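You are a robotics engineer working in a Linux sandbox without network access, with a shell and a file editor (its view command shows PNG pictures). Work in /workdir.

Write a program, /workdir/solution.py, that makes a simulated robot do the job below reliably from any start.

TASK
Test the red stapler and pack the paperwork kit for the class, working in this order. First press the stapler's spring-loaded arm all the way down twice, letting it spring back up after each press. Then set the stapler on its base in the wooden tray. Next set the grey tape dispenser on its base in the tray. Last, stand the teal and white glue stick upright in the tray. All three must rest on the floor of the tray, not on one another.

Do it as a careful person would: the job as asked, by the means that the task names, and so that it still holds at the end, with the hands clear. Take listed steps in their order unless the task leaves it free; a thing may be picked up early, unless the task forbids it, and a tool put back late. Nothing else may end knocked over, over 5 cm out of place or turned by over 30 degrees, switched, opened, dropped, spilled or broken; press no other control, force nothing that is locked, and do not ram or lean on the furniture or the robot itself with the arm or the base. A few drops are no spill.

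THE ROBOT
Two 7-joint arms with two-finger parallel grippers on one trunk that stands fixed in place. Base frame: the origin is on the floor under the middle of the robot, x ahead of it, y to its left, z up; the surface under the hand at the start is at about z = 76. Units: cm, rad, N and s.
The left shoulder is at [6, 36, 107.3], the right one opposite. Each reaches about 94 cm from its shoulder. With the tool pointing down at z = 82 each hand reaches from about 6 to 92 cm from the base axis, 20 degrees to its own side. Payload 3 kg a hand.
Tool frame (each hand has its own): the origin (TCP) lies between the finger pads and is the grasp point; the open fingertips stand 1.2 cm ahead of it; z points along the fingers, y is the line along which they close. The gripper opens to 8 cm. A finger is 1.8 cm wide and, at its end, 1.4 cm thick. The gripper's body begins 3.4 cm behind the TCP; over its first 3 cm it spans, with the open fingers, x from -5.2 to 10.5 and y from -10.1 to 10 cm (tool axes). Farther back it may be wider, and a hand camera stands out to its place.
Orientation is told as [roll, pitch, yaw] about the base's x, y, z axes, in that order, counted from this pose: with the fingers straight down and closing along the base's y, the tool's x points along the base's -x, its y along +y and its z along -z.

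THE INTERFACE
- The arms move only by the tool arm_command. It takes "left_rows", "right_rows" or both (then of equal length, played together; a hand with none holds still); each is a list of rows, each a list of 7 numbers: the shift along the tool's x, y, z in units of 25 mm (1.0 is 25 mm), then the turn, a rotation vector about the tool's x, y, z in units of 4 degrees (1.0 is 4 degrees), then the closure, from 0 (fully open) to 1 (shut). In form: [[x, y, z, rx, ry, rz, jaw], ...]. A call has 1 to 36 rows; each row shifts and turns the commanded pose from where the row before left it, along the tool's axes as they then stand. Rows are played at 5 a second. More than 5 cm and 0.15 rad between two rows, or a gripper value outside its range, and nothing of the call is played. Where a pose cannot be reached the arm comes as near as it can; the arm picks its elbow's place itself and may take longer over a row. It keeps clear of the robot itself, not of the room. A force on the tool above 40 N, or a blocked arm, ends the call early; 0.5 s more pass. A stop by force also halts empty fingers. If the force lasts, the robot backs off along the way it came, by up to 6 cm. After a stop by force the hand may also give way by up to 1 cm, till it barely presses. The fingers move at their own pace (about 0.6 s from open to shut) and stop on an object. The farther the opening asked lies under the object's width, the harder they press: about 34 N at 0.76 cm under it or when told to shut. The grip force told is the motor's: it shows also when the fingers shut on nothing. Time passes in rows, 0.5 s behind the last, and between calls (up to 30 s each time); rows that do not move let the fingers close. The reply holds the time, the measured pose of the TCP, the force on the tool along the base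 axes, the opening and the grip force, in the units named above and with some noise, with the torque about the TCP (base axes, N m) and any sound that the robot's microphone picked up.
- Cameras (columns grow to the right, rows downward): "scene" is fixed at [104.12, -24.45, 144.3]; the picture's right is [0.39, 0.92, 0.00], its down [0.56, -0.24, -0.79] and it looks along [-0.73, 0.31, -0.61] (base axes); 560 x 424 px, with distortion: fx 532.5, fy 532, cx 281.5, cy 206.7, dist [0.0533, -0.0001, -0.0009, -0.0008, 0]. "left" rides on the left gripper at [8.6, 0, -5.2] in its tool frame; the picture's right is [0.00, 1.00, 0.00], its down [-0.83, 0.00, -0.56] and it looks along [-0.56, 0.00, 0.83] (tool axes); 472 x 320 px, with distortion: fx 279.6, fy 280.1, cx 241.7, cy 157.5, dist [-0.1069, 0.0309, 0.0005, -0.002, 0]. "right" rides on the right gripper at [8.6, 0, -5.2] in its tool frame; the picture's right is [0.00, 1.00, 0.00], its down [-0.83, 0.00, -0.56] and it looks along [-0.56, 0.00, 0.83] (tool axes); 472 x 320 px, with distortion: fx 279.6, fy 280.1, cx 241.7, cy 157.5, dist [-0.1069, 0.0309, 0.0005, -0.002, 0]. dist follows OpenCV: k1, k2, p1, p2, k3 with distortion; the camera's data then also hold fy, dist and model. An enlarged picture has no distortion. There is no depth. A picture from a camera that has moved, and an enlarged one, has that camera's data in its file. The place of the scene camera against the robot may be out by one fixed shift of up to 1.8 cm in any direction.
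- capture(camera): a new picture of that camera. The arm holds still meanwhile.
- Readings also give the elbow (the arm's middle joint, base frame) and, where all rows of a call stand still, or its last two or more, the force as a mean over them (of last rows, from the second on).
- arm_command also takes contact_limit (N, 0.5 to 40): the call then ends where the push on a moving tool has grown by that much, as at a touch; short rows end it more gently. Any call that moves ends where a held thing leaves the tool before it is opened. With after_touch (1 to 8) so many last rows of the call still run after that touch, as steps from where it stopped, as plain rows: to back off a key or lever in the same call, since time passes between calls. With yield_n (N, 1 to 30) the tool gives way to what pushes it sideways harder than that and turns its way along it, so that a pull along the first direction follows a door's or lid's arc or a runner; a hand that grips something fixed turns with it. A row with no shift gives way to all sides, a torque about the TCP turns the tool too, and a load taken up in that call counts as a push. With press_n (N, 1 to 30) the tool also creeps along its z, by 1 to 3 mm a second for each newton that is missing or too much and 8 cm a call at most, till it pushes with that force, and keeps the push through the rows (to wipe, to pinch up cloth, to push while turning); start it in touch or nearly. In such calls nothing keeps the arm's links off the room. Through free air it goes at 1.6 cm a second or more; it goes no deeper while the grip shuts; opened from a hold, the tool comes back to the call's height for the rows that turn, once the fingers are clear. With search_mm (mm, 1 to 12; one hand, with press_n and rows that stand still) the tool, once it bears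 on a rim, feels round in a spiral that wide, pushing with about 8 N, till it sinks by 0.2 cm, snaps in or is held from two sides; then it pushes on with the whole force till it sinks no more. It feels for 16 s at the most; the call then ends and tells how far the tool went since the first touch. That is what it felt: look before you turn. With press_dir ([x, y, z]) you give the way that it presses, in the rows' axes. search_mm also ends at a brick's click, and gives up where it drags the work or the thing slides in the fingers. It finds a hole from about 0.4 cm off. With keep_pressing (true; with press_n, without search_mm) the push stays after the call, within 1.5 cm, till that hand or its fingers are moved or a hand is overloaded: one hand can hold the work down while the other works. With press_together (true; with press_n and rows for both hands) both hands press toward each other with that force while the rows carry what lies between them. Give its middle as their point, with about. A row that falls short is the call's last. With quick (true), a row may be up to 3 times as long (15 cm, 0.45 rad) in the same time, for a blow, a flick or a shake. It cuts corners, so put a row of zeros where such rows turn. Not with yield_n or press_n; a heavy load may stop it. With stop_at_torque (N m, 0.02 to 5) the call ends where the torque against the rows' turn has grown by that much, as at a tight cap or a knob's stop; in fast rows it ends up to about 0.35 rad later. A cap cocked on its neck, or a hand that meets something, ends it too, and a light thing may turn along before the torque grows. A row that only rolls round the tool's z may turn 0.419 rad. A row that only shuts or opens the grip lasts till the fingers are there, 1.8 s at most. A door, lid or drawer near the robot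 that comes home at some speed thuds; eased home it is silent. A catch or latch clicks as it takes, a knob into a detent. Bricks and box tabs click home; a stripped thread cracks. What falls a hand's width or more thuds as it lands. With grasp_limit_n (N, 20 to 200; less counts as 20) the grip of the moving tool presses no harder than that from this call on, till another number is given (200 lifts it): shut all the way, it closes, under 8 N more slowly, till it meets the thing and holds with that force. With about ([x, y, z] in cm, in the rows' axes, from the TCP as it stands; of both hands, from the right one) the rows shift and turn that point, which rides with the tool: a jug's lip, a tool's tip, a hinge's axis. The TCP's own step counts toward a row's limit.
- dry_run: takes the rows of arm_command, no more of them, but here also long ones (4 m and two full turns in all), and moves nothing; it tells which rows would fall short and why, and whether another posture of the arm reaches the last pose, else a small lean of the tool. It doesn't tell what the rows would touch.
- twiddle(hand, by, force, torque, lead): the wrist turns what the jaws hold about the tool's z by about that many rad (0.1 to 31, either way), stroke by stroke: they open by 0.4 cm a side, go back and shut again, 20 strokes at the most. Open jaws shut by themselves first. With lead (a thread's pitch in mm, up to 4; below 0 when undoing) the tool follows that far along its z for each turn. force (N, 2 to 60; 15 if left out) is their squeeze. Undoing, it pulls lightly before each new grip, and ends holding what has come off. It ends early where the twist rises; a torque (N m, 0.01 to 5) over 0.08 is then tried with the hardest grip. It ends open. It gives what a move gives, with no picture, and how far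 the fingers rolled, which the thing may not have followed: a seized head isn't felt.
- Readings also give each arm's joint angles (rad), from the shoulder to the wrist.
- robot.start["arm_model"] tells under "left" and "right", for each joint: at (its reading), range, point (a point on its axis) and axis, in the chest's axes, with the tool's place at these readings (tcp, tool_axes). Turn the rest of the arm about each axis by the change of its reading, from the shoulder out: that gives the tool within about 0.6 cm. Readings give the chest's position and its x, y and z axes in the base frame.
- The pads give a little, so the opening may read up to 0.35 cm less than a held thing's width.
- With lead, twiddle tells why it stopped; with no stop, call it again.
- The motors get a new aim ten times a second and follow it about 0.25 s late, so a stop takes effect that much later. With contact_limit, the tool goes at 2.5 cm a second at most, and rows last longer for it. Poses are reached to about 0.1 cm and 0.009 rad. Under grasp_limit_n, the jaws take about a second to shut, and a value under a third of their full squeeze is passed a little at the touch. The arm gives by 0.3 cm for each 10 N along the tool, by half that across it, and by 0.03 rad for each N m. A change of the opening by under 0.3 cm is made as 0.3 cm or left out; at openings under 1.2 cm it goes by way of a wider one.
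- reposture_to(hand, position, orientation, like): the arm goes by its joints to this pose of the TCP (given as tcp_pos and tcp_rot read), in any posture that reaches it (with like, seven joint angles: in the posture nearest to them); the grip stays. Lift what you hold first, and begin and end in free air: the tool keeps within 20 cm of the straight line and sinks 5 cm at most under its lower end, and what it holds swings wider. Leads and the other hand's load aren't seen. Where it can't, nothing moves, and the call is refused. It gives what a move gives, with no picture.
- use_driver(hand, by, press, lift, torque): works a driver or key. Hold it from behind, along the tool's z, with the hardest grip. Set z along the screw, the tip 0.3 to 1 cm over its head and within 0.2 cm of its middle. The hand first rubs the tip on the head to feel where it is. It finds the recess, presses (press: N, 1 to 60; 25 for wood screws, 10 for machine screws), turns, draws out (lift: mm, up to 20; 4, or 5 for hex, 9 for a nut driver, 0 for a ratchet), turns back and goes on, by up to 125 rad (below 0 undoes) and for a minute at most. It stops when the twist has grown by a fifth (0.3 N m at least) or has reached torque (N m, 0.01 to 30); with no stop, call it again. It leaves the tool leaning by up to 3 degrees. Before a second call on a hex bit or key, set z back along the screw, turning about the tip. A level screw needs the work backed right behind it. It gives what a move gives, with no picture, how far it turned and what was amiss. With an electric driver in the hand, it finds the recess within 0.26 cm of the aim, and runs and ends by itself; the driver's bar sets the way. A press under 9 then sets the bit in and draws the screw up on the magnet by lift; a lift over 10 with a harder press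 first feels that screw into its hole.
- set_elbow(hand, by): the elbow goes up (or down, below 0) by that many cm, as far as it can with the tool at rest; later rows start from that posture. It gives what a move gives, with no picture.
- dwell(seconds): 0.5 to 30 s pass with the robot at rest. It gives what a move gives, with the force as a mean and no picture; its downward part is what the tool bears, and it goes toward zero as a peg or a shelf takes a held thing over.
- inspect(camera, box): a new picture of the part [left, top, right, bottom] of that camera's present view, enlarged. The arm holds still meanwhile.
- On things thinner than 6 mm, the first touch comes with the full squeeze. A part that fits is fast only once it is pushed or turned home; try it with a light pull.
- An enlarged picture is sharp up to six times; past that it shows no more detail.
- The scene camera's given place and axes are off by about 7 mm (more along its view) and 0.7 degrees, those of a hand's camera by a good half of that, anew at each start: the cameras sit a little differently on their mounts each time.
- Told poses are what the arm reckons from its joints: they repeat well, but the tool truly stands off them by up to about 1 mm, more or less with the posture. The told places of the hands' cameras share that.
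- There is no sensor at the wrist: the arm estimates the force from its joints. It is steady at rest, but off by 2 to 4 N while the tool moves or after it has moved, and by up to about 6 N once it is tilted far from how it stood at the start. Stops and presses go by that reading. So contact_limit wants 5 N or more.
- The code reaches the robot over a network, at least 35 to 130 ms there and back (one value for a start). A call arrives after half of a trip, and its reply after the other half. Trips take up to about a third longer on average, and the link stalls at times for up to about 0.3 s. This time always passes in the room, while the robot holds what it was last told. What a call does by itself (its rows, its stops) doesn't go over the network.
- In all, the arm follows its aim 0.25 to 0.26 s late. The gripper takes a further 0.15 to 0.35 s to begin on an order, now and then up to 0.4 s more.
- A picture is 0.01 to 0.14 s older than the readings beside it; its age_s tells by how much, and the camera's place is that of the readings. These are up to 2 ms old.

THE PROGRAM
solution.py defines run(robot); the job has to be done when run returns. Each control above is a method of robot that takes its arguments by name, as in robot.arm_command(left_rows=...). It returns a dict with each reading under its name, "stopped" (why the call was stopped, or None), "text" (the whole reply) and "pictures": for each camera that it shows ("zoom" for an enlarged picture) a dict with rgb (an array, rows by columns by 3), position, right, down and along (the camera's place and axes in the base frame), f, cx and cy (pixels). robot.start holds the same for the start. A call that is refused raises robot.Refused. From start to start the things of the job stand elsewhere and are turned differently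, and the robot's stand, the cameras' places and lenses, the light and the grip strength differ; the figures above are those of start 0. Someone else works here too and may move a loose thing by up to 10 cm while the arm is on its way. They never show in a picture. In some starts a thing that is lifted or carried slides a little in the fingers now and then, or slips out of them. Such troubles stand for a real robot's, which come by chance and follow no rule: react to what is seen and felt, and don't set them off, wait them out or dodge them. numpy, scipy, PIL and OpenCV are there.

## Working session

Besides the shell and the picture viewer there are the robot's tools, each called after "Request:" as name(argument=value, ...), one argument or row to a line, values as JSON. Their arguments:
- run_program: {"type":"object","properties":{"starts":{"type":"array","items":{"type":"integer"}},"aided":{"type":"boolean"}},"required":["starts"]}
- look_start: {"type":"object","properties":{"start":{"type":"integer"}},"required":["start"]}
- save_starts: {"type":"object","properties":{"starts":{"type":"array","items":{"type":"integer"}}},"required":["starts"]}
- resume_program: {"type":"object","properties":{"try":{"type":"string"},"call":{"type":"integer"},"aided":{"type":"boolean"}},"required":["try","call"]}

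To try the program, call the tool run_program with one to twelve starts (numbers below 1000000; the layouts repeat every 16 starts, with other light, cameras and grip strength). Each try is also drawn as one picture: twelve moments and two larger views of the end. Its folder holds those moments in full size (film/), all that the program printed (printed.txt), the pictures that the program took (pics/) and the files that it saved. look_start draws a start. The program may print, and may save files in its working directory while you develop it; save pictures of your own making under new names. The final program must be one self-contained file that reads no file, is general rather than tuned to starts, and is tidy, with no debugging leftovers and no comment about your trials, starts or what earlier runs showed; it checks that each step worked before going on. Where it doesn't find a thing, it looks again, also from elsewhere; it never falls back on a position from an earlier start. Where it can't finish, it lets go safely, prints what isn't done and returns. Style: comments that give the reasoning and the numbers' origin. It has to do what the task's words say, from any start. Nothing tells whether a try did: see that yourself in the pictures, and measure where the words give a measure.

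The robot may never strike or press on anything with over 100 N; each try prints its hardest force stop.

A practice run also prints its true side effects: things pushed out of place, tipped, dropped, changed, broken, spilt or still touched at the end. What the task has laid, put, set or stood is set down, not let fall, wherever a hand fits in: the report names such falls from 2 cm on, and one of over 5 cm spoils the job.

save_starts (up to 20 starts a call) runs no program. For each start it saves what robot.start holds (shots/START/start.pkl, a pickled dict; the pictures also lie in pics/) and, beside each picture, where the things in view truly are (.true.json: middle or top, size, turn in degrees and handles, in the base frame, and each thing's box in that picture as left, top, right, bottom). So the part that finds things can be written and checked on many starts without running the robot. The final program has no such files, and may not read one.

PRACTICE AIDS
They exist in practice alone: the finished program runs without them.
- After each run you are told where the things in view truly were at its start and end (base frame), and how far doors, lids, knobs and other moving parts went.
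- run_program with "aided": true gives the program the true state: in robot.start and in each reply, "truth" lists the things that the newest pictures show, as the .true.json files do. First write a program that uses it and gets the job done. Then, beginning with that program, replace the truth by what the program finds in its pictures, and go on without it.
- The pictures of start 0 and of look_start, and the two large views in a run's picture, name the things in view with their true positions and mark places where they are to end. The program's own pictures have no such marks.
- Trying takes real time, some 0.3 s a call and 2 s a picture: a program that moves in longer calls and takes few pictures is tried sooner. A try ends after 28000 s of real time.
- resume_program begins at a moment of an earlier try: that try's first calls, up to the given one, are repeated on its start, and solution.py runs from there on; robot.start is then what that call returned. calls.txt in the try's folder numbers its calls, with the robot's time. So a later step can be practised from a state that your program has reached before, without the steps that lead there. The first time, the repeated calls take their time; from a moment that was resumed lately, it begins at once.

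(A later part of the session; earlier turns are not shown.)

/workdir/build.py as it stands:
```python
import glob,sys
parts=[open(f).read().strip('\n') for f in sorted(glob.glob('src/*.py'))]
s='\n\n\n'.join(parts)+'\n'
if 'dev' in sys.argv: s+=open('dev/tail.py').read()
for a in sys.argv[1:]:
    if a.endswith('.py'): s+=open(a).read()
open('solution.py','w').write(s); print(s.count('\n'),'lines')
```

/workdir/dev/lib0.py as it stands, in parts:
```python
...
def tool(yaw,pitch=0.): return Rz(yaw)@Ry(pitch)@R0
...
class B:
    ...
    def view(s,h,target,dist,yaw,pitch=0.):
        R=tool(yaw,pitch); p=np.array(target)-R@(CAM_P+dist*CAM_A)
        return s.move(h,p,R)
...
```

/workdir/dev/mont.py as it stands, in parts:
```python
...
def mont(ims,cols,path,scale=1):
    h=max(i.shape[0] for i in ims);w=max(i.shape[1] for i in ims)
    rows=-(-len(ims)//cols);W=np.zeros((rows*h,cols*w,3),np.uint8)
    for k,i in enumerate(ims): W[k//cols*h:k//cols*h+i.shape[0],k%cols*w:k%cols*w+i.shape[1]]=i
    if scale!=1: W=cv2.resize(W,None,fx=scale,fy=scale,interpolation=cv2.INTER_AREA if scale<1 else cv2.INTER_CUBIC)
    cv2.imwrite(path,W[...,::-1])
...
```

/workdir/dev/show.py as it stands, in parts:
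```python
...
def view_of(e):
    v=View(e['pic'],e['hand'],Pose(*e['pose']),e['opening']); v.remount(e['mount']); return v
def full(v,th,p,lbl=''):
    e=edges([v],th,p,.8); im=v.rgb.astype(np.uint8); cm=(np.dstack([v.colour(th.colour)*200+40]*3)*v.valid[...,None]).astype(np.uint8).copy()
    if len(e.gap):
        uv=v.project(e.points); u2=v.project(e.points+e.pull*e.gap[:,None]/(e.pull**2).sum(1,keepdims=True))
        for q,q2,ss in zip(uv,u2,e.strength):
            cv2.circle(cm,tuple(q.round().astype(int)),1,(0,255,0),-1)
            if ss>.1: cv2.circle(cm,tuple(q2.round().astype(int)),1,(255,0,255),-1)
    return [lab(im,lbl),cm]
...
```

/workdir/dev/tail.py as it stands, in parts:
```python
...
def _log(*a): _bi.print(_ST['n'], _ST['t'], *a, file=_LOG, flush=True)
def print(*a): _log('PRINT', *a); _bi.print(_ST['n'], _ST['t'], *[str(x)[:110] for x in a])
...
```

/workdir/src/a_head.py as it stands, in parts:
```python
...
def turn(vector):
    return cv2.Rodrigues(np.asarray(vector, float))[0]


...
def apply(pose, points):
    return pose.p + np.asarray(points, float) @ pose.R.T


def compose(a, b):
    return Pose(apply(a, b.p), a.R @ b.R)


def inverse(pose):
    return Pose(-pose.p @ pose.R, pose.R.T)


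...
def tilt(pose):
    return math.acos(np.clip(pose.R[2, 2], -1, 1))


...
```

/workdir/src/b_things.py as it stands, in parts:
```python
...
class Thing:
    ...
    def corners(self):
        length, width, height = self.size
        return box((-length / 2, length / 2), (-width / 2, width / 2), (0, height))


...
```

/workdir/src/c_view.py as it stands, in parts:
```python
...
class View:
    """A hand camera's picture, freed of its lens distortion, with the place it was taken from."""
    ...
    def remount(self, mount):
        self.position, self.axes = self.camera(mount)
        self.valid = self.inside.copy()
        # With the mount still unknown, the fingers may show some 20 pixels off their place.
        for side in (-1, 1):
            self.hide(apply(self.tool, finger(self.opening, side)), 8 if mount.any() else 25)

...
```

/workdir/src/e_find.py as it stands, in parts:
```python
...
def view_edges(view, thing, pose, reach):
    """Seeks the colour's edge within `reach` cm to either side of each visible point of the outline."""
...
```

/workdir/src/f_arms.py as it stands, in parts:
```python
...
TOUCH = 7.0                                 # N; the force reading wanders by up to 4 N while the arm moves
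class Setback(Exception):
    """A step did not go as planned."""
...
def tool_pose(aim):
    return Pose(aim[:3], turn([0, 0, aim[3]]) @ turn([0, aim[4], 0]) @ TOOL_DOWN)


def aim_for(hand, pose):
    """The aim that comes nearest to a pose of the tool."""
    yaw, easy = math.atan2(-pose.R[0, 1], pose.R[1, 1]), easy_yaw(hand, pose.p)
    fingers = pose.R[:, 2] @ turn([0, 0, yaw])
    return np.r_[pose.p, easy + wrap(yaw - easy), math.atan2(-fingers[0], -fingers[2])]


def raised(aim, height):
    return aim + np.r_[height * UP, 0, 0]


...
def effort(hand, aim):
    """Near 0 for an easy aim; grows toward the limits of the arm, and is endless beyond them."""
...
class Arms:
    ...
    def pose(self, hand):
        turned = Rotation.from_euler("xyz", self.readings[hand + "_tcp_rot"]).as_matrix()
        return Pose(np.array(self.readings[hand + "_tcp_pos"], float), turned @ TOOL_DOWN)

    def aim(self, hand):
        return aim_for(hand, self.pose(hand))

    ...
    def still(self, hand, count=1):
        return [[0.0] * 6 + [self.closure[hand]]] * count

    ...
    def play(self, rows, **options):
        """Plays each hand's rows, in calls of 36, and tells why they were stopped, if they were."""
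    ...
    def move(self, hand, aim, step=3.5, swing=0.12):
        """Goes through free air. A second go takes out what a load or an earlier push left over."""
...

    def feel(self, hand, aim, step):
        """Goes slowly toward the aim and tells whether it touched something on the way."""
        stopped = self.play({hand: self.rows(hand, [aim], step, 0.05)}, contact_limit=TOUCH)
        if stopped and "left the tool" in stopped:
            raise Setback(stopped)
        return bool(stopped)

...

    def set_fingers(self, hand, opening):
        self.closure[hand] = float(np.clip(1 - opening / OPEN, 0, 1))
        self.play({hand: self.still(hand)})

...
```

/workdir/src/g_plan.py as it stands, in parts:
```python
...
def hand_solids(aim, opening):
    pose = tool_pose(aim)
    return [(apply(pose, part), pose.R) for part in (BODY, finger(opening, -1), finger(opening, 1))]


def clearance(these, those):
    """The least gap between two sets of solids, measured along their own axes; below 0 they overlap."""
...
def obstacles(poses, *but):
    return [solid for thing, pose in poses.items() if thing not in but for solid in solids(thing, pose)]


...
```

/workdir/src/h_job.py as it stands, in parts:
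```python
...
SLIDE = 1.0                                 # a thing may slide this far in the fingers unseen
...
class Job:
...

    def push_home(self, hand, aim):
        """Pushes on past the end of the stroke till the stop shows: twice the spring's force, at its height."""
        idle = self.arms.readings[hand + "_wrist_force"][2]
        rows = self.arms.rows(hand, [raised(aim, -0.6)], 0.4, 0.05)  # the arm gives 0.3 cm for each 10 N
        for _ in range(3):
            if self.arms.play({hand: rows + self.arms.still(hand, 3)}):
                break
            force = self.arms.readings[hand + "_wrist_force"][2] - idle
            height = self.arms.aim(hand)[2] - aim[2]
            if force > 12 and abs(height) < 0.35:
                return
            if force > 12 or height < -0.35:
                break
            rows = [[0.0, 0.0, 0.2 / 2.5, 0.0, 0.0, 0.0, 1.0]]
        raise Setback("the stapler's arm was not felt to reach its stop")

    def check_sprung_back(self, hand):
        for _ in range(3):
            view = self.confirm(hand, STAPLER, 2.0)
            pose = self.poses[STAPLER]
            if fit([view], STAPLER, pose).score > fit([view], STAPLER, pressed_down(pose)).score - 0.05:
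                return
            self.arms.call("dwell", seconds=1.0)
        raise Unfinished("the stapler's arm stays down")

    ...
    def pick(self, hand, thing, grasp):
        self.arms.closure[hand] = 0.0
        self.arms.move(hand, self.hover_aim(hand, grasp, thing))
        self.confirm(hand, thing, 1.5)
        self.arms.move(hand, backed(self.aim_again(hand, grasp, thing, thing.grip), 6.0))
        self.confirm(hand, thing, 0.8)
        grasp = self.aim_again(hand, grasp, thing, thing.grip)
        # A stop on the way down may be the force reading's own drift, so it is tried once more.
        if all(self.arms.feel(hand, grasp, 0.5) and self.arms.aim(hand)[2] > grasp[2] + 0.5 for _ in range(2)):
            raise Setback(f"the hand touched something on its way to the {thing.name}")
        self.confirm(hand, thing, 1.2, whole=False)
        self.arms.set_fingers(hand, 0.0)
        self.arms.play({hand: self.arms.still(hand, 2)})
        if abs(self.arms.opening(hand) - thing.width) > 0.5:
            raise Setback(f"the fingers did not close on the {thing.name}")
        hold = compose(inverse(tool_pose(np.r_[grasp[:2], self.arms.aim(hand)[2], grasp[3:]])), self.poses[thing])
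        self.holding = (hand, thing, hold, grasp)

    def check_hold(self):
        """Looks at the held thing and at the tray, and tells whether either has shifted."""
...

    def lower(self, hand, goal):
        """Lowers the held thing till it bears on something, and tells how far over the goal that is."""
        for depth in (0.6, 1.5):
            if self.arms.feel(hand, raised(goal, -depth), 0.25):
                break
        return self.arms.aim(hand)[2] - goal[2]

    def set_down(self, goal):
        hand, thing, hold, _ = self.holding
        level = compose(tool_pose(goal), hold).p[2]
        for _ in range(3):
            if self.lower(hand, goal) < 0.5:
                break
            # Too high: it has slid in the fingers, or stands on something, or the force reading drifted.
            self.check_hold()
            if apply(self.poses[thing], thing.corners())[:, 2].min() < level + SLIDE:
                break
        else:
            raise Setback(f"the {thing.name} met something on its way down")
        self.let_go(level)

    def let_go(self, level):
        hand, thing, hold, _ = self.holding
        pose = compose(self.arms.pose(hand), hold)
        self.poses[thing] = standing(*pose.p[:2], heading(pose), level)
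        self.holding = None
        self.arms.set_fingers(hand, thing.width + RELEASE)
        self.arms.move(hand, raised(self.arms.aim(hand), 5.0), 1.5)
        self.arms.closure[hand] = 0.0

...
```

Request:
resume_program(
  try="012_start109",
  call=17,
  aided=true,
)

```text
start 109: the program ran to its end; ended at 21 s after 0 calls; force stops 1, the hardest at 40 N; side effects: stapler arm is still touched; picture: runs/014_start109/film.png
truly, at the start (base frame, cm): stapler arm middle [55.0, 31.0, 80.1], turned to -0.0 degrees (shut 0.0, open 9.0); stapler middle [54.9, 31.0, 77.6], turned -13.0 degrees; tray top [53.2, 12.0, 76.6], turned 9.0 degrees; tape dispenser middle [60.7, -17.1, 79.6], turned -174.0 degrees; glue stick middle [81.3, -2.2, 80.8], turned -29.0 degrees; wooden project tray middle [53.2, 12.0, 77.4], turned 9.0 degrees; bead jar lid middle [74.0, 55.0, 84.4], turned -90.0 degrees; bead jar middle [74.0, 55.0, 80.4], turned -90.0 degrees; braided zip pull middle [77.4, -9.9, 76.4], turned -6.0 degrees; braided zip pull middle [77.4, -15.1, 76.4], turned 8.0 degrees; bead jar lid middle [74.0, 64.0, 84.4], turned -90.0 degrees; flip lid middle [86.8, -9.9, 80.9], turned to -0.0 degrees (shut 0.0, open 140.0); flip lid middle [88.2, -9.8, 80.9], turned to -0.0 degrees (shut 0.0, open 140.0); bead jar middle [74.0, 64.0, 80.4], turned -90.0 degrees; pattern handout middle [87.8, 35.4, 76.0], its own corners [[74.1, 47.3, 76.0], [72.0, 26.4, 76.0], [101.6, 23.6, 76.5], [103.6, 44.5, 76.0]], 100% lying open; pale pink bead box middle [86.8, -10.0, 78.4], turned -85.0 degrees
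truly, at the end (base frame, cm): stapler arm middle [55.0, 31.0, 79.3], turned to 8.0 degrees (shut 0.0, open 9.0); stapler middle [55.0, 31.0, 77.6], turned -13.0 degrees; tray top [53.2, 12.0, 76.6], turned 9.0 degrees; tape dispenser middle [60.7, -17.1, 79.6], turned -174.0 degrees; glue stick middle [81.3, -2.2, 80.8], turned -29.0 degrees; wooden project tray middle [53.2, 12.0, 77.4], turned 9.0 degrees; bead jar middle [74.0, 55.0, 80.4], turned -90.0 degrees; bead jar lid middle [74.0, 55.0, 84.4], turned -90.0 degrees; pattern handout middle [87.8, 35.4, 76.0], its own corners [[74.1, 47.3, 76.0], [72.0, 26.4, 76.0], [101.6, 23.6, 76.5], [103.6, 44.5, 76.0]], 100% lying open; bead jar middle [74.0, 64.0, 80.4], turned -90.0 degrees; bead jar lid middle [74.0, 64.0, 84.4], turned -90.0 degrees; pattern handout middle [89.5, 22.7, 76.0], its own corners [[73.8, 31.9, 76.0], [75.6, 11.0, 76.3], [105.2, 13.4, 76.0], [103.4, 34.3, 76.0]], 100% lying open
truly, parts that move: stapler arm turns from 0 (shut) to 9 (open) degrees: -0 at the start, -0 to 8 on the way, 8 at the end; flip lid turns from 0 (shut) to 140 (open) degrees: -0 at the start, -0 to -0 on the way, -0 at the end; flip lid turns from 0 (shut) to 140 (open) degrees: -0 at the start, -0 to -0 on the way, -0 at the end; flip lid turns from 0 (shut) to 140 (open) degrees: -0 at the start, -0 to -0 on the way, -0 at the end; flip lid turns from 0 (shut) to 140 (open) degrees: -0 at the start, -0 to -0 on the way, -0 at the end
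time: 20.9
left_tcp_pos: [50.37, 31.94, 81.77]
left_tcp_rot: [0.004, -0.002, -0.237]
left_wrist_force: [-1.6, -1.2, 4.5]
left_torque: [-0.21, 0.03, 0.05]
left_width: 0.96
left_finger_force: 0.1
left_joint angles: [0.051, 0.237, 0.035, 2.573, -0.033, 0.33, -0.12]
left_elbow: [21.41, 34.89, 136.12]
right_tcp_pos: [43.96, -54.0, 103.94]
right_tcp_rot: [-0.002, -0.002, 0.597]
right_wrist_force: [-0.8, 0.1, -0.5]
right_torque: [-0.05, -0.15, -0.07]
right_width: 8.01
right_finger_force: 0.0
right_joint angles: [-0.164, -0.363, -0.269, 2.527, -0.115, 0.965, -0.949]
right_elbow: [1.92, -37.59, 139.69]
left joints allow a turn about the tool's z of: [4.189, -2.967]
chest position: [-0.01, 0.0, 107.3]
chest axes: [[1.0, 0.0, 0.0], [0.0, 1.0, 0.0001], [0.0, -0.0001, 1.0]]
heard: thud
stops so far: 1, the hardest at 40 N
stopped in row 9 (left hand): the force on the tool passed its limit at 40 N (the readings are from after the stop); the commanded pose is now the measured one
[{'name': 'stapler arm', 'centre': [55.0, 31.0, 79.3], 'handles': [[50.8, 32.0, 80.2]], 'moves': 'turns', 'axis': [-0.23, -0.97, 0.0], 'pivot': [60.7, 29.7, 78.4], 'now': 8.0, 'shut_open': [0.0, 9.0]}, {'name': 'stapler', 'centre': [55.0, 31.0, 77.6], 'size': [15.0, 3.8, 3.2], 'yaw': -13.0, 'tilt': 0, 'foot_top_z': [76.0, 79.2]}]
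```

```bash
cd /workdir && sed -n 28,75p runs/012_start105/calls.txt | tr '\n' ';' | sed 's/ s arm_command/ A/g; s/ s capture/ C/g'; echo; ls runs/012_start105/pics | grep png | tr '\n' ' ' | cut -c1-900
```

```text
28 40.0 A;29 40.1 C;30 41.1 s dry_run;31 42.4 A;32 42.5 C;33 43.8 A;34 43.8 C;35 46.9 A;36 47.0 C;37 48.5 A;38 49.4 A;39 51.0 A;40 51.1 C;41 52.9 A;42 53.0 C;43 54.6 A;44 54.8 C;45 56.3 A;46 56.4 C;47 57.8 A;48 57.9 C;49 59.3 A;50 59.4 C;51 60.7 A;52 60.8 C;53 67.3 A;54 70.8 A;55 71.8 A;56 73.1 A;57 74.3 A;58 75.3 A;59 76.3 A;60 76.4 s dry_run;61 79.8 A;62 79.9 C;63 80.0 s dry_run;64 82.2 A;65 82.2 C;66 82.4 s dry_run;67 84.5 A;68 84.6 C;69 85.8 A;70 85.9 s dry_run;71 89.1 A;72 89.2 C;73 89.3 s dry_run;74 91.5 A;75 91.5 C;
000_left.png 000_right.png 000_scene.png 002_left.png 003_right.png 006_left.png 007_right.png 010_left.png 011_right.png 016_left.png 020_left.png 026_left.png 029_left.png 035_left.png 039_left.png 041_left.png 043_left.png 048_left.png 050_left.png 053_left.png 055_left.png 057_left.png 059_left.png 062_left.png 075_left.png 078_left.png 081_left.png 086_left.png 090_left.png 093_left.png 097_left.png 099_left.png 101_left.png 106_left.png 108_left.png 111_left.png 113_left.png 119_left.png 124_right.png 126_right.png 129_right.png 133_right.png 140_right.png 144_right.png 147_right.png 153_left.png 156_left.png 159_left.png 164_right.png 166_right.png 168_right.png 173_right.png 175_right.png 177_right.png 180_right.png 185_right.png 190_left.png 192_left.png 194_left.png 199_left.png 201_left.png 203_left.png 209_left.png 213_left.png 216_left.png 220_left.png 
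```

View /workdir/runs/012_start105/film.png

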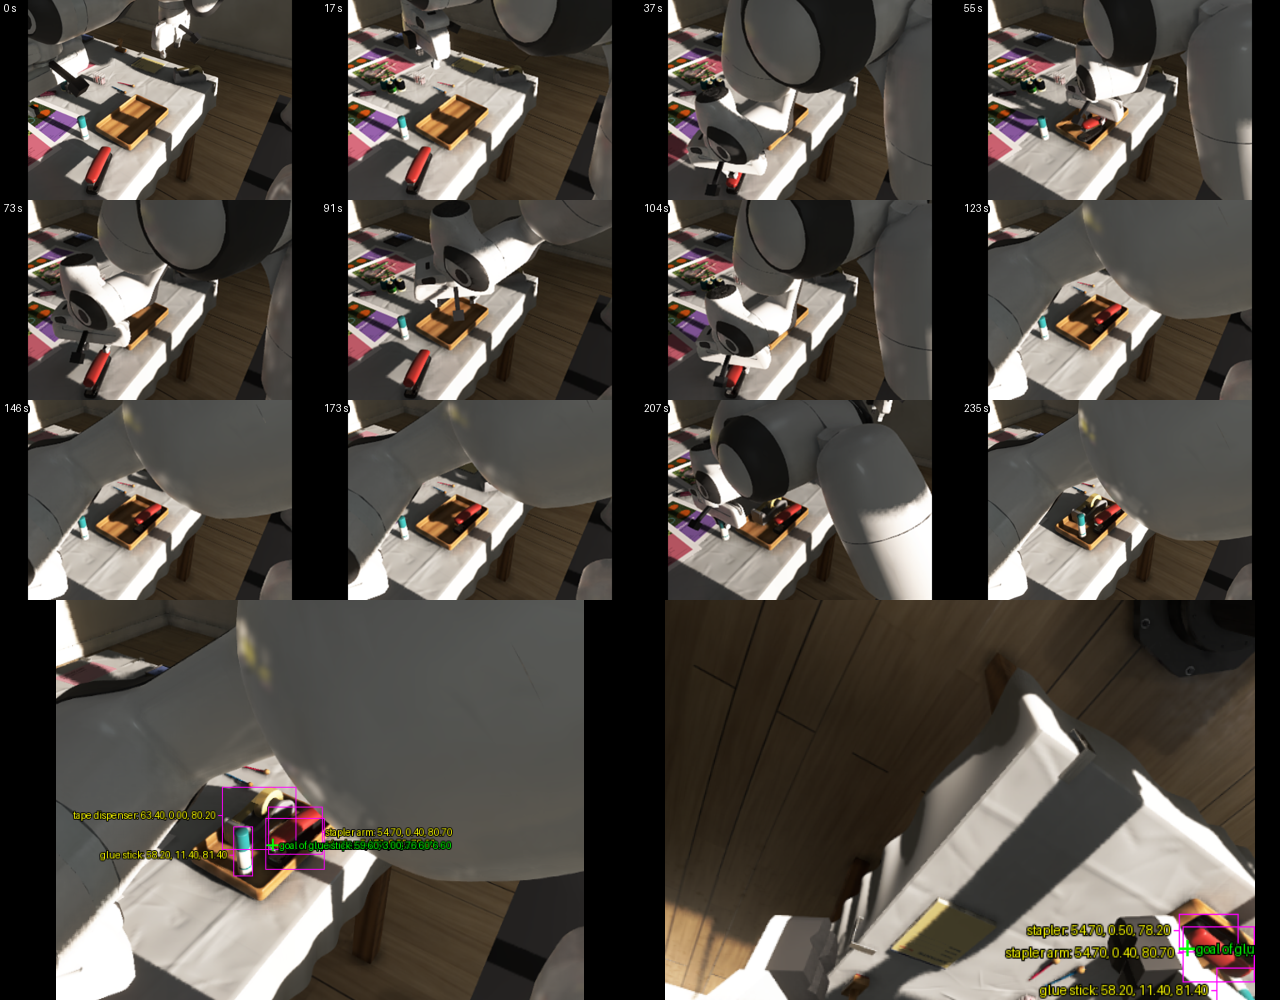

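```bash
cd /workdir && cat > solution.py <<'E'
def brief(r):
    print([l[:200] for l in r['text'].split('\n') if l.startswith(('left_tcp','left_wrist','left_torque','left_width','left_joint','stopped','heard'))])
    t = r.get('truth')
    if isinstance(t, dict): t = t.get('things', t)
    print([(x['centre'], x.get('tilt'), x.get('foot_top_z'), x.get('yaw')) for x in t or [] if x['name'] in ('stapler', 'wooden project tray')])
def run(robot):
    brief(robot.start)
    for i in range(2):
        brief(robot.arm_command(left_rows=[[0,0,.1,0,0,0,1]]*10, contact_limit=7))
E
```

```text
(no output)
```

Request:
resume_program(
  try="012_start105",
  call=47,
  aided=true,
)

```text
start 105: the program ran to its end; ended at 60 s after 2 calls; force stops 0; side effects: stapler arm is still touched; picture: runs/015_start105/film.png
truly, at the start (base frame, cm): stapler arm middle [54.6, 26.8, 80.1], turned to -0.0 degrees (shut 0.0, open 9.0); stapler middle [54.5, 26.9, 77.6], turned -66.0 degrees; tray top [59.6, 3.1, 76.6], turned -93.0 degrees; tape dispenser middle [55.2, -35.4, 79.6], turned -140.0 degrees; glue stick middle [69.0, 18.8, 80.8], turned 103.0 degrees; wooden project tray middle [59.6, 3.1, 77.4], turned -93.0 degrees; braided zip pull middle [77.4, -15.1, 76.4], turned 8.0 degrees; braided zip pull middle [77.4, -9.9, 76.4], turned -6.0 degrees; bead jar lid middle [74.0, 55.0, 84.4], turned -90.0 degrees; flip lid middle [86.8, -9.9, 80.9], turned to -0.0 degrees (shut 0.0, open 140.0); flip lid middle [88.2, -9.8, 80.9], turned to -0.0 degrees (shut 0.0, open 140.0); pale pink bead box middle [86.8, -10.0, 78.4], turned -85.0 degrees; bead jar middle [74.0, 55.0, 80.4], turned -90.0 degrees; flip lid middle [89.5, -9.6, 80.9], turned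 to -0.0 degrees (shut 0.0, open 140.0); receipt pad middle [79.0, -35.0, 76.4], turned -90.0 degrees; silver bead box middle [88.2, -10.0, 78.4], turned -87.0 degrees
truly, at the end (base frame, cm): stapler arm middle [54.7, 1.3, 82.7], turned to -0.0 degrees (shut 0.0, open 9.0); stapler middle [54.8, 2.2, 80.3], turned -93.0 degrees; tray top [59.6, 3.0, 76.6], turned -93.0 degrees; tape dispenser middle [55.2, -35.4, 79.6], turned -140.0 degrees; glue stick middle [69.0, 18.8, 80.8], turned 103.0 degrees; wooden project tray middle [59.6, 3.0, 77.4], turned -93.0 degrees; braided zip pull middle [77.4, -9.9, 76.4], turned -6.0 degrees; braided zip pull middle [77.4, -15.1, 76.4], turned 8.0 degrees; flip lid middle [86.8, -9.9, 80.9], turned to -0.0 degrees (shut 0.0, open 140.0); pale pink bead box middle [86.8, -10.0, 78.4], turned -85.0 degrees; flip lid middle [88.2, -9.8, 80.9], turned to -0.0 degrees (shut 0.0, open 140.0); silver bead box middle [88.2, -10.0, 78.4], turned -87.0 degrees; flip lid middle [89.5, -9.6, 80.9], turned to -0.0 degrees (shut 0.0, open 140.0); peach bead box middle [89.5, -9.8, 78.4], turned -85.0 degrees; navy thread spool middle [91.8, -1.5, 78.6], turned 38.0 degrees; flip lid middle [90.8, -9.7, 80.9], turned to -0.0 degrees (shut 0.0, open 140.0)
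truly, parts that move: stapler arm turns from 0 (shut) to 9 (open) degrees: -0 at the start, -0 to 9 on the way, -0 at the end; flip lid turns from 0 (shut) to 140 (open) degrees: -0 at the start, -0 to -0 on the way, -0 at the end; flip lid turns from 0 (shut) to 140 (open) degrees: -0 at the start, -0 to -0 on the way, -0 at the end; flip lid turns from 0 (shut) to 140 (open) degrees: -0 at the start, -0 to -0 on the way, -0 at the end; flip lid turns from 0 (shut) to 140 (open) degrees: -0 at the start, -0 to -0 on the way, -0 at the end; flip lid turns from 0 (shut) to 140 (open) degrees: -0 at the start, -0 to -0 on the way, -0 at the end
['left_tcp_pos: [54.61, 0.78, 84.36]', 'left_tcp_rot: [0.002, 0.005, -1.621]', 'left_wrist_force: [0.7, 2.0, 1.2]', 'left_torque: [-0.32, 0.13, -0.1]', 'left_width: 3.52', 'left_joint angles: [0.349, 0.508, 0.281, 2.023, -0.236, 0.644, -0.836]', "stopped in row 4 (left hand): the force on the tool changed by as much as was asked; the commanded pose now lies on the row's line, as far along as the tool got"]
[([54.8, 2.4, 80.6], 19, [76.5, 84.6], -92.0), ([59.6, 3.0, 77.4], 0, [76.0, 78.8], -93.0)]
['left_tcp_pos: [54.69, 0.75, 84.26]', 'left_tcp_rot: [0.002, 0.005, -1.621]', 'left_wrist_force: [0.5, 2.3, 0.7]', 'left_torque: [-0.16, 0.15, -0.09]', 'left_width: 3.52', 'left_joint angles: [0.349, 0.511, 0.281, 2.021, -0.237, 0.642, -0.834]', "stopped in row 3 (left hand): the force on the tool changed by as much as was asked; the commanded pose now lies on the row's line, as far along as the tool got"]
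[([54.9, 2.3, 80.5], 18, [76.5, 84.4], -92.0), ([59.6, 3.0, 77.4], 0, [76.0, 78.8], -93.0)]
['left_tcp_pos: [54.67, 0.7, 84.18]', 'left_tcp_rot: [0.002, 0.007, -1.622]', 'left_wrist_force: [1.7, 2.4, 0.5]', 'left_torque: [-0.25, 0.08, 0.01]', 'left_width: 3.52', 'left_joint angles: [0.351, 0.513, 0.279, 2.019, -0.239, 0.642, -0.833]', "stopped in row 3 (left hand): the force on the tool changed by as much as was asked; the commanded pose now lies on the row's line, as far along as the tool got"]
[([54.8, 2.2, 80.3], 17, [76.5, 84.2], -93.0), ([59.6, 3.0, 77.4], 0, [76.0, 78.8], -93.0)]
```

```bash
cd /workdir && cat > dev/clean.py <<'E'
# views of a clean (untraced) try, with the mount of a traced try on the same start
from show import *
import json
from PIL import Image
def clean_view(run, name, traced, opening):
    hand=name.split('_')[1]; L=pickle.load(open('runs/'+traced+'/log.pkl','rb')); e=[x for x in L if x['hand']==hand][-1]; v0=view_of(e)
    cam_in_tool=compose(inverse(v0.tool),v0.told)
    pic=json.load(open(f'runs/{run}/pics/{name}.json')); pic=pic.get('camera',pic) if isinstance(pic.get('camera'),dict) else pic; pic['rgb']=np.array(Image.open(f'runs/{run}/pics/{name}.png').convert('RGB'))
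    axes=np.array([pic[k] for k in ('right','down','along')],float).T; told=Pose(np.array(pic['position'],float),Rotation.from_matrix(axes).as_matrix())
    v=View(pic,hand,compose(told,inverse(cam_in_tool)),opening); v.remount(e['mount']); return v
E
cat runs/012_start105/pics/055_left.json | head -c 600; cat > dev/t17.py <<'E'
from clean import *
L=pickle.load(open('runs/013_start105/log.pkl','rb')); hold=Pose(*[e for e in L if 'hold' in e][0]['hold'][1]); print(hold)
ims=[]
for n in ('048','050','053','055','057','062'):
    v=clean_view('012_start105',n+'_left','013_start105',3.52); pose=compose(v.tool,hold)
    x,y,z=v.tool.R.T
    freedom=np.array([[*0.7*x,0,0,0],[*1.5*z,0,0,0],[*0.15*y,0,0,0],[*0.12*np.cross(y,pose.p-v.tool.p),*0.12*y]])
    out=[]
    for a in (0,-.2,.2,-.4,.4):
      for s in (0,1.2):
        st=compose(compose(v.tool,Pose(np.array([0,0,s]),turn([0,a,0]))),hold); r=fit([v],STAPLER,st,freedom); out.append(r)
    print(n,v.tool.p,' '.join('%.2f/%.0f'%(r.score,np.degrees(tilt(r.pose))) for r in out))
    b=max(out,key=lambda r:r.score); print('   ',compose(inverse(v.tool),b.pose).p-hold.p,apply(b.pose,[0,0,1.6])); ims+=full(v,STAPLER,b.pose,n)
mont(ims,4,'pics/m.png',.7)
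E
python3 dev/t17.py
```

```text
{"position": [55.11, 9.41, 89.82], "right": [0.9987, -0.0515, 0.0021], "down": [-0.0439, -0.8297, 0.5565], "along": [-0.0269, -0.5558, -0.8309], "f": 279.6, "cx": 241.7, "cy": 157.5, "fy": 280.1, "dist": [-0.1069, 0.0309, 0.0005, -0.002, 0], "model": "radial", "age_s": 0.022}Pose(p=array([0.  , 0.  , 4.06]), R=array([[-1., -0.,  0.],
       [-0.,  1.,  0.],
       [ 0.,  0., -1.]]))
048 [54.46 26.66 84.55] 0.96/0 0.96/1 0.96/9 0.96/7 0.94/7 0.82/9 0.94/19 0.94/17 0.06/17 0.14/18
    [ 0.12 -0.08 -0.15] [54.33 26.75 82.24]
050 [54.54 17.41 84.52] 0.96/0 0.96/2 0.96/9 0.96/7 0.94/8 0.83/10 0.93/19 0.93/17 0.14/18 0.13/19
    [ 0.24 -0.08  0.04] [54.42 17.59 82.02]
053 [54.43  8.12 84.64] 0.82/1 0.83/3 0.79/9 0.78/7 0.81/10 0.84/22 0.67/19 0.64/18 0.85/23 0.85/23
    [ 2.5  -0.1   1.35] [54.2   9.98 80.69]
055 [54.67  0.77 84.65] 0.73/1 0.75/3 0.70/8 0.68/7 0.72/10 0.69/12 0.59/19 0.54/17 0.45/33 0.50/32
    [ 0.26 -0.1  -0.13] [54.58  0.97 82.32]
057 [54.58  0.78 84.44] 0.79/1 0.80/3 0.75/8 0.74/7 0.76/10 0.74/11 0.64/19 0.61/18 0.52/20 0.52/20
    [ 0.32 -0.09  0.09] [54.51  1.05 81.89]
062 [54.64  0.74 84.14] 0.89/0 0.90/2 0.84/9 0.84/8 0.83/17 0.83/17 0.74/20 0.70/19 -0.08/24 0.83/17
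    [ 0.39 -0.09  0.43] [54.57  1.09 81.25]
```

View /workdir/pics/m.png

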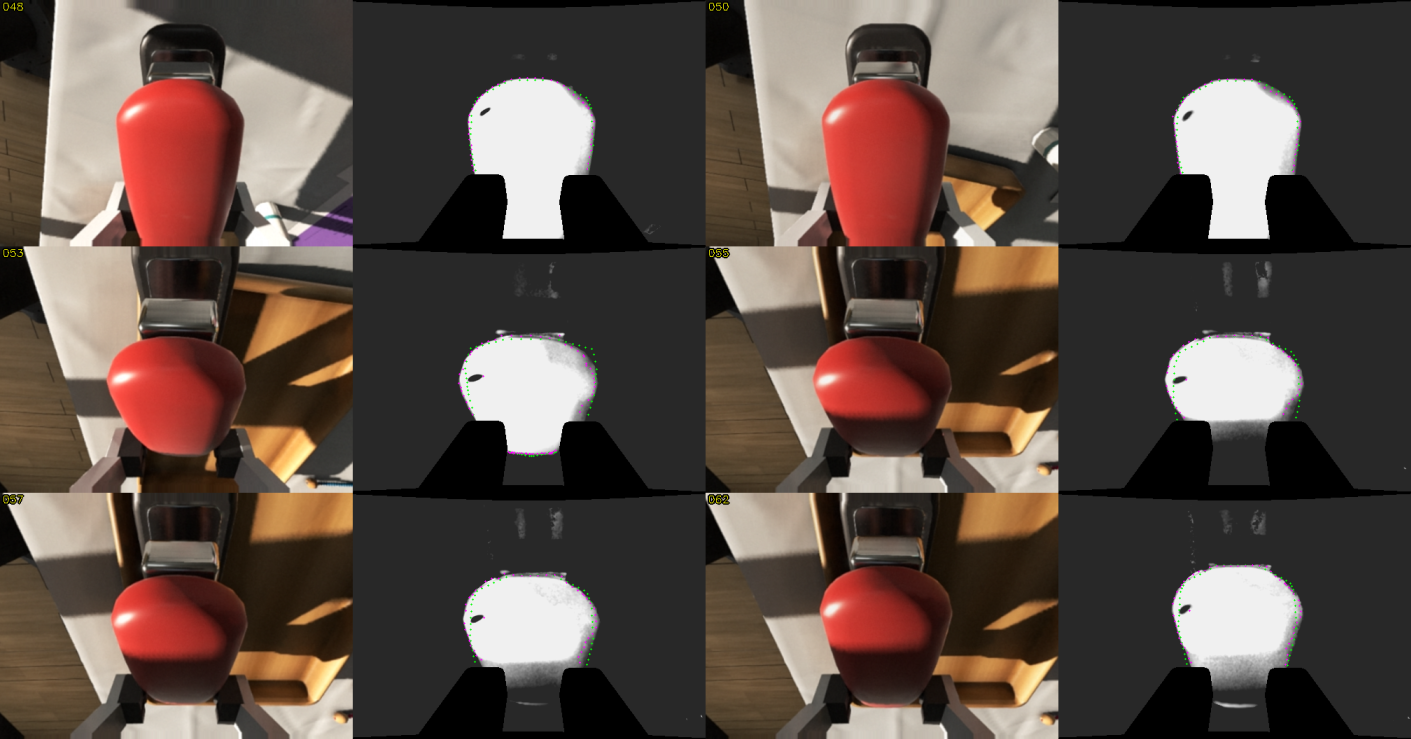

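```bash
cd /workdir && cat > solution.py <<'E'
def brief(r):
    t = r.get('truth')
    if isinstance(t, dict): t = t.get('things', t)
    print(r['left_tcp_pos'], r['left_wrist_force'], r['left_width'], r['left_finger_force'], (r['stopped'] or '')[:50], [(x['centre'], x.get('tilt'), x.get('foot_top_z')) for x in t or [] if x['name'] == 'stapler'], [x['now'] for x in t if x['name'] == 'stapler arm'])
def run(robot):
    brief(robot.start)
    brief(robot.arm_command(left_rows=[[0,0,0,0,0,0,1]]*2, grasp_limit_n=20))
    for i in range(4):
        brief(robot.arm_command(left_rows=[[0,0,.1,0,0,0,1]]*12, contact_limit=7))
E
grep -h "SLID" runs/00[789]_*/trace.txt runs/010_*/trace.txt runs/013_*/trace.txt | cut -c1-110; grep -h HINGE runs/00[789]_*/trace.txt | awk '{print $4}' | sort -n | uniq -c | tr '\n' ';'; cat dev/t16.py
```

```text
115 128.7 SLID stapler [-1.02  2.2   6.66] tilt 0 [76.0, 79.2] 0.0
65 83.6 SEEN-SLIDE [ 0.45 -0.11 -0.42] [-0.    0.58  0.  ] err [-0.64 -0.21  0.44] 1
101 125.1 SEEN-SLIDE [0.29 0.05 0.43] [0.   1.11 0.  ] err [-0.05 -0.1  -0.4 ] 1
123 152.3 SEEN-SLIDE [ 0.13 -0.13  2.68] [ 0.   -0.03  0.  ] err [-0.06  0.25  0.15] 0
92 109.2 SEEN-SLIDE [ 0.27 -0.01  0.71] [-0.    0.86 -0.  ] err [ 0.1   0.01 -0.69] 0
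120 147.5 SLID glue stick [0.14 0.17 7.74] tilt 0 [76.0, 85.7] 3.2
65 84.3 SEEN-SLIDE [-0.37 -0.02 -0.6 ] [-0.    1.07  0.  ] err [0.44 0.01 0.58] -0
67 85.4 SEEN-SLIDE [-0.14 -0.03 -0.67] [-0.    0.21 -0.  ] err [ 0.58 -0.06  1.29] -0
69 86.5 SEEN-SLIDE [-0.04 -0.01 -0.92] [0.   0.57 0.  ] err [ 0.68 -0.04  2.18] -0
73 91.0 SEEN-SLIDE [0.47 0.01 2.34] [ 0.   -3.34 -0.  ] err [ 0.07 -0.11 -0.14] -1
99 125.1 SLID glue stick [ 3.78 -0.    6.79] tilt 0 [76.0, 85.7] 3.22
117 150.1 SLID glue stick [0.12 0.03 7.92] tilt 0 [76.0, 85.7] 3.18
91 116.8 SLID glue stick [ 0.26 -0.06  7.93] tilt 0 [76.0, 85.7] 3.22
     40 -0.0;      1 1.3;      1 1.8;      1 3.0;     38 9.0;from show import *
import glob
R={}
for d in sorted(glob.glob('runs/009_*')+glob.glob('runs/01*')):
    L=pickle.load(open(d+'/log.pkl','rb')); first=None
    for e in L:
        if 'hold' not in e: first=None; continue
        n,h=e['hold']; first=first or h; th=TN[n]; view=view_of(e); pose=compose(view.tool,Pose(*first)); x,y,z=view.tool.R.T
        F=np.array([[*0.7*x,0,0,0],[*1.5*z,0,0,0],[*0.15*y,0,0,0],[*0.12*np.cross(y,pose.p-view.tool.p),*0.12*y]])
        for sl in (0,1.2):      # 1.2: as if it had slid by that much
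            p=Pose(pose.p+sl*UP,pose.R)
            new=max((fit([view],th,Pose(p.p-s*UP,p.R),F) for s in(0,1.2,2.4)),key=lambda s:s.score); old=fit([view],th,p,.2*F); dsp=displacement(th,new.pose,p)
            R.setdefault((n,sl),[]).append([new.score,old.score,new.score-old.score,dsp])
            if sl==0 and dsp>.6 and new.score>old.score+.1: print(d[5:],e['n'],n,'new %.2f old %.2f d %.2f'%(new.score,old.score,dsp))
for k in R: print(k,len(R[k]),*np.percentile(R[k],[0,10,50,90,100],axis=0).T)
```

Request:
resume_program(
  try="012_start105",
  call=47,
  aided=true,
)

```text
start 105: the program ran to its end; ended at 66 s after 5 calls; force stops 0; side effects: stapler arm is still touched; picture: runs/016_start105/film.png
truly, at the start (base frame, cm): stapler arm middle [54.6, 26.8, 80.1], turned to -0.0 degrees (shut 0.0, open 9.0); stapler middle [54.5, 26.9, 77.6], turned -66.0 degrees; tray top [59.6, 3.1, 76.6], turned -93.0 degrees; tape dispenser middle [55.2, -35.4, 79.6], turned -140.0 degrees; glue stick middle [69.0, 18.8, 80.8], turned 103.0 degrees; wooden project tray middle [59.6, 3.1, 77.4], turned -93.0 degrees; braided zip pull middle [77.4, -15.1, 76.4], turned 8.0 degrees; braided zip pull middle [77.4, -9.9, 76.4], turned -6.0 degrees; bead jar lid middle [74.0, 55.0, 84.4], turned -90.0 degrees; flip lid middle [86.8, -9.9, 80.9], turned to -0.0 degrees (shut 0.0, open 140.0); flip lid middle [88.2, -9.8, 80.9], turned to -0.0 degrees (shut 0.0, open 140.0); pale pink bead box middle [86.8, -10.0, 78.4], turned -85.0 degrees; bead jar middle [74.0, 55.0, 80.4], turned -90.0 degrees; flip lid middle [89.5, -9.6, 80.9], turned to -0.0 degrees (shut 0.0, open 140.0); receipt pad middle [79.0, -35.0, 76.4], turned -90.0 degrees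; silver bead box middle [88.2, -10.0, 78.4], turned -87.0 degrees
truly, at the end (base frame, cm): stapler arm middle [54.6, 1.2, 80.7], turned to 0.6 degrees (shut 0.0, open 9.0); stapler middle [54.6, 1.3, 78.2], turned -93.0 degrees; tray top [59.6, 3.0, 76.6], turned -93.0 degrees; tape dispenser middle [55.2, -35.4, 79.6], turned -140.0 degrees; glue stick middle [69.0, 18.8, 80.8], turned 103.0 degrees; wooden project tray middle [59.6, 3.0, 77.4], turned -93.0 degrees; braided zip pull middle [77.4, -9.9, 76.4], turned -6.0 degrees; braided zip pull middle [77.4, -15.1, 76.4], turned 8.0 degrees; flip lid middle [86.8, -9.9, 80.9], turned to -0.0 degrees (shut 0.0, open 140.0); pale pink bead box middle [86.8, -10.0, 78.4], turned -85.0 degrees; flip lid middle [88.2, -9.8, 80.9], turned to -0.0 degrees (shut 0.0, open 140.0); silver bead box middle [88.2, -10.0, 78.4], turned -87.0 degrees; flip lid middle [89.5, -9.6, 80.9], turned to -0.0 degrees (shut 0.0, open 140.0); peach bead box middle [89.5, -9.8, 78.4], turned -85.0 degrees; navy thread spool middle [91.8, -1.5, 78.6], turned 38.0 degrees; flip lid middle [90.8, -9.7, 80.9], turned to -0.0 degrees (shut 0.0, open 140.0)
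truly, parts that move: stapler arm turns from 0 (shut) to 9 (open) degrees: -0 at the start, -0 to 0.6 on the way, 0.6 at the end; flip lid turns from 0 (shut) to 140 (open) degrees: -0 at the start, -0 to -0 on the way, -0 at the end; flip lid turns from 0 (shut) to 140 (open) degrees: -0 at the start, -0 to -0 on the way, -0 at the end; flip lid turns from 0 (shut) to 140 (open) degrees: -0 at the start, -0 to -0 on the way, -0 at the end; flip lid turns from 0 (shut) to 140 (open) degrees: -0 at the start, -0 to -0 on the way, -0 at the end
[54.61, 0.78, 84.36] [0.7, 2.0, 1.2] 3.52 30.6 stopped in row 4 (left hand): the force on the too [([54.8, 2.4, 80.6], 19, [76.5, 84.6])] [-0.0]
[54.67, 0.69, 84.38] [0.5, 1.9, 0.2] 3.54 17.8  [([54.8, 2.3, 80.6], 19, [76.5, 84.6])] [-0.0]
[54.64, 0.81, 84.18] [1.9, 1.9, 1.3] 3.54 18.3 stopped in row 4 (left hand): the force on the too [([54.8, 2.3, 80.4], 17, [76.5, 84.2])] [-0.0]
[54.67, 0.78, 83.94] [1.9, 2.1, -0.1] 3.54 18.8 stopped in row 4 (left hand): the force on the too [([54.8, 2.2, 80.1], 15, [76.6, 83.6])] [-0.0]
[54.59, 0.74, 82.07] [2.5, 1.6, 1.5] 3.54 18.7 stopped in row 10 (left hand): the force on the to [([54.6, 1.4, 78.2], 0, [76.6, 79.8])] [0.1]
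[54.6, 0.75, 82.02] [1.7, 1.9, 1.6] 3.54 18.5 stopped in row 3 (left hand): the force on the too [([54.6, 1.3, 78.2], 0, [76.6, 79.8])] [0.5]
```

```bash
cd /workdir && python3 - <<'E'
p='src/h_job.py'; s=open(p).read()
a=s.index('    def push_home'); b=s.index('    def check_sprung_back')
s=s[:a]+'''    def push_home(self, hand, aim):
        """Pushes on past the end of the stroke till the stop shows: twice the spring's force, at its height."""
        idle = self.arms.readings[hand + "_wrist_force"][2]
        # The stop is hard, so it is met at 5 mm a second. The arm gives 0.3 cm for each 10 N, hence 0.6 beyond.
        creep = [[0.0, 0.0, 0.1 / 2.5, 0.0, 0.0, 0.0, 1.0]]
        rows = self.arms.rows(hand, [raised(aim, 0.4)], 0.4, 0.05) + creep * 10
        for _ in range(4):
            self.arms.play({hand: rows + self.arms.still(hand, 3)})
            force = self.arms.readings[hand + "_wrist_force"][2] - idle
            height = self.arms.aim(hand)[2] - aim[2]
            if force > 12 and abs(height) < 0.35:
                return
            if force > 12 or height < -0.35:
                break
            rows = creep * 2
        raise Setback("the stapler's arm was not felt to reach its stop")

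'''+s[b:]
a=s.index('    def lower'); b=s.index('    def let_go')
s=s[:a]+'''    def lower(self, hand, goal):
        """Lowers the held thing till it bears on something, and tells how far over the goal that is."""
        if not self.arms.feel(hand, raised(goal, -0.6), 0.25):
            self.arms.feel(hand, raised(goal, -1.5), 0.25)
        before, over = math.inf, self.arms.aim(hand)[2] - goal[2]
        # An early touch may be the force reading's drift, or one end of a thing that has pivoted between the
        # pads. In the lightest grip that rights itself, 2 mm or more at each touch; a firm stand gives less than 1.
        while 0.5 < over < before - 0.12:
            self.arms.feel(hand, raised(goal, -0.6), 0.25, grasp_limit_n=20)
            before, over = over, self.arms.aim(hand)[2] - goal[2]
        return over

    def set_down(self, goal):
        hand, thing, hold, _ = self.holding
        level = compose(tool_pose(goal), hold).p[2]
        # The rim is 2.2 cm over the tray's floor. From near that on, a picture must tell a slide from an obstacle.
        if self.lower(hand, goal) > 1.8:
            self.check_hold()
            if apply(self.poses[thing], thing.corners())[:, 2].min() > level + SLIDE:
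                raise Setback(f"the {thing.name} met something on its way down")
        self.let_go(level)

'''+s[b:]
s=s.replace('''        self.arms.set_fingers(hand, 0.0)
''','''        self.arms.set_fingers(hand, 0.0, grasp_limit_n=200)         # 200 lifts any limit
''')
open(p,'w').write(s)
p='src/f_arms.py'; s=open(p).read()
s=s.replace('def feel(self, hand, aim, step):','def feel(self, hand, aim, step, **options):').replace('contact_limit=TOUCH)','contact_limit=TOUCH, **options)')
s=s.replace('def set_fingers(self, hand, opening):','def set_fingers(self, hand, opening, **options):').replace('self.play({hand: self.still(hand)})','self.play({hand: self.still(hand)}, **options)')
open(p,'w').write(s)
E
cat > dev/t18.py <<'E'
from clean import *
import glob,os
def held(view,th,h):
    pose=compose(view.tool,h); x,y,z=view.tool.R.T
    F=np.array([[*0.7*x,0,0,0],[*1.5*z,0,0,0],[*0.15*y,0,0,0],[*0.12*np.cross(y,pose.p-view.tool.p),*0.12*y]])
    return fit([view],th,pose,.2*F).score, fit([view],th,pose,F).score, view_edges(view,th,pose,.8)
R={}
for d in sorted(glob.glob('runs/00[789]_*')+glob.glob('runs/01*')):
    if not os.path.exists(d+'/log.pkl'): continue
    L=pickle.load(open(d+'/log.pkl','rb')); first=None; row=[]
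    for e in L+[{}]:
        if 'hold' not in e:
            if row: R.setdefault(n,[]).append(row)
            first=None; row=[]; continue
        n,h=e['hold']; first=first or h; v=view_of(e)
        if v.opening>1.5: row.append(held(v,TN[n],Pose(*first))[:2])
for n in R:
    A=np.array([x for r in R[n] for x in r]); D=np.array([np.array(x)-r[0] for r in R[n] for x in r[1:]])
    print(n,len(A),np.percentile(A,[0,2,10,50],axis=0).T,'drop',np.percentile(D,[0,2,10,50],axis=0).T)
E
python3 dev/t18.py
```

```text
stapler 101 [[0.8  0.82 0.85 0.94]
 [0.9  0.91 0.93 0.97]] drop [[-0.1  -0.08 -0.05  0.  ]
 [-0.07 -0.04 -0.01 -0.  ]]
tape dispenser 116 [[0.   0.29 0.5  0.93]
 [0.   0.42 0.67 0.96]] drop [[-0.96 -0.57 -0.3  -0.  ]
 [-0.99 -0.67 -0.28 -0.  ]]
glue stick 92 [[-0.64 -0.59  0.54  0.98]
 [ 0.29  0.63  0.89  0.99]] drop [[-0.67 -0.38 -0.02  0.  ]
 [-0.67 -0.34 -0.03  0.  ]]
```

```bash
cd /workdir && cat > dev/topple.py <<'E'


# ---- DEV ONLY: tip the glue stick over, once, to practise the recovery
_T = {}
_carry = Job.carry
def _tcarry(s, places):
    hand, thing, hold, grasp = s.holding
    if thing is not GLUE or _T: return _carry(s, places)
    rng = _T['rng'] = np.random.default_rng(int(s.arms.robot.start['pictures']['left']['rgb'].astype(int).sum()))
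    here = s.arms.aim(hand); s.arms.move(hand, raised(here, 1.0)); foot = compose(s.arms.pose(hand), hold).p
    if IN_TRAY: goal = _carry(s, places); hand, thing, hold, grasp = s.holding; s.arms.move(hand, raised(goal, 1.0)); foot = compose(s.arms.pose(hand), hold).p
    for _ in range(60):
        a = rng.uniform(0, 6.283); axis = np.array([math.cos(a), math.sin(a), 0]); lean = Pose(foot, turn(axis * 0.42) @ compose(s.arms.pose(hand), hold).R)
        tool = compose(lean, inverse(hold)); aim = aim_for(hand, tool)
        if abs(axis @ s.arms.pose(hand).R[:, 1]) > 0.5 and effort(hand, aim) < 9 and clearance(hand_solids(aim, 8), obstacles(s.poses, GLUE)) > 0.5: break
    ch = compose(inverse(s.arms.pose(hand)), tool); rv = Rotation.from_matrix(ch.R).as_rotvec(); rows = []; prev = Pose(np.zeros(3), np.eye(3))
    for k in range(1, 7):
        cur = Pose(ch.p * k / 6, turn(rv * k / 6)); d = compose(inverse(prev), cur); prev = cur
        rows.append(np.r_[d.p / 2.5, Rotation.from_matrix(d.R).as_rotvec(degrees=True) / 4, 1.0].tolist())
    s.arms.play({hand: rows}); s.arms.set_fingers(hand, OPEN); s.arms.play({hand: s.arms.still(hand, 4)})
    _log('TEXT INJECT topple', foot)
    raise Setback('toppled (injected)')
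Job.carry = _tcarry
E
echo "IN_TRAY = False" > dev/d2.py; python3 build.py dev dev/topple.py dev/d2.py
```

```text
1348 lines
```

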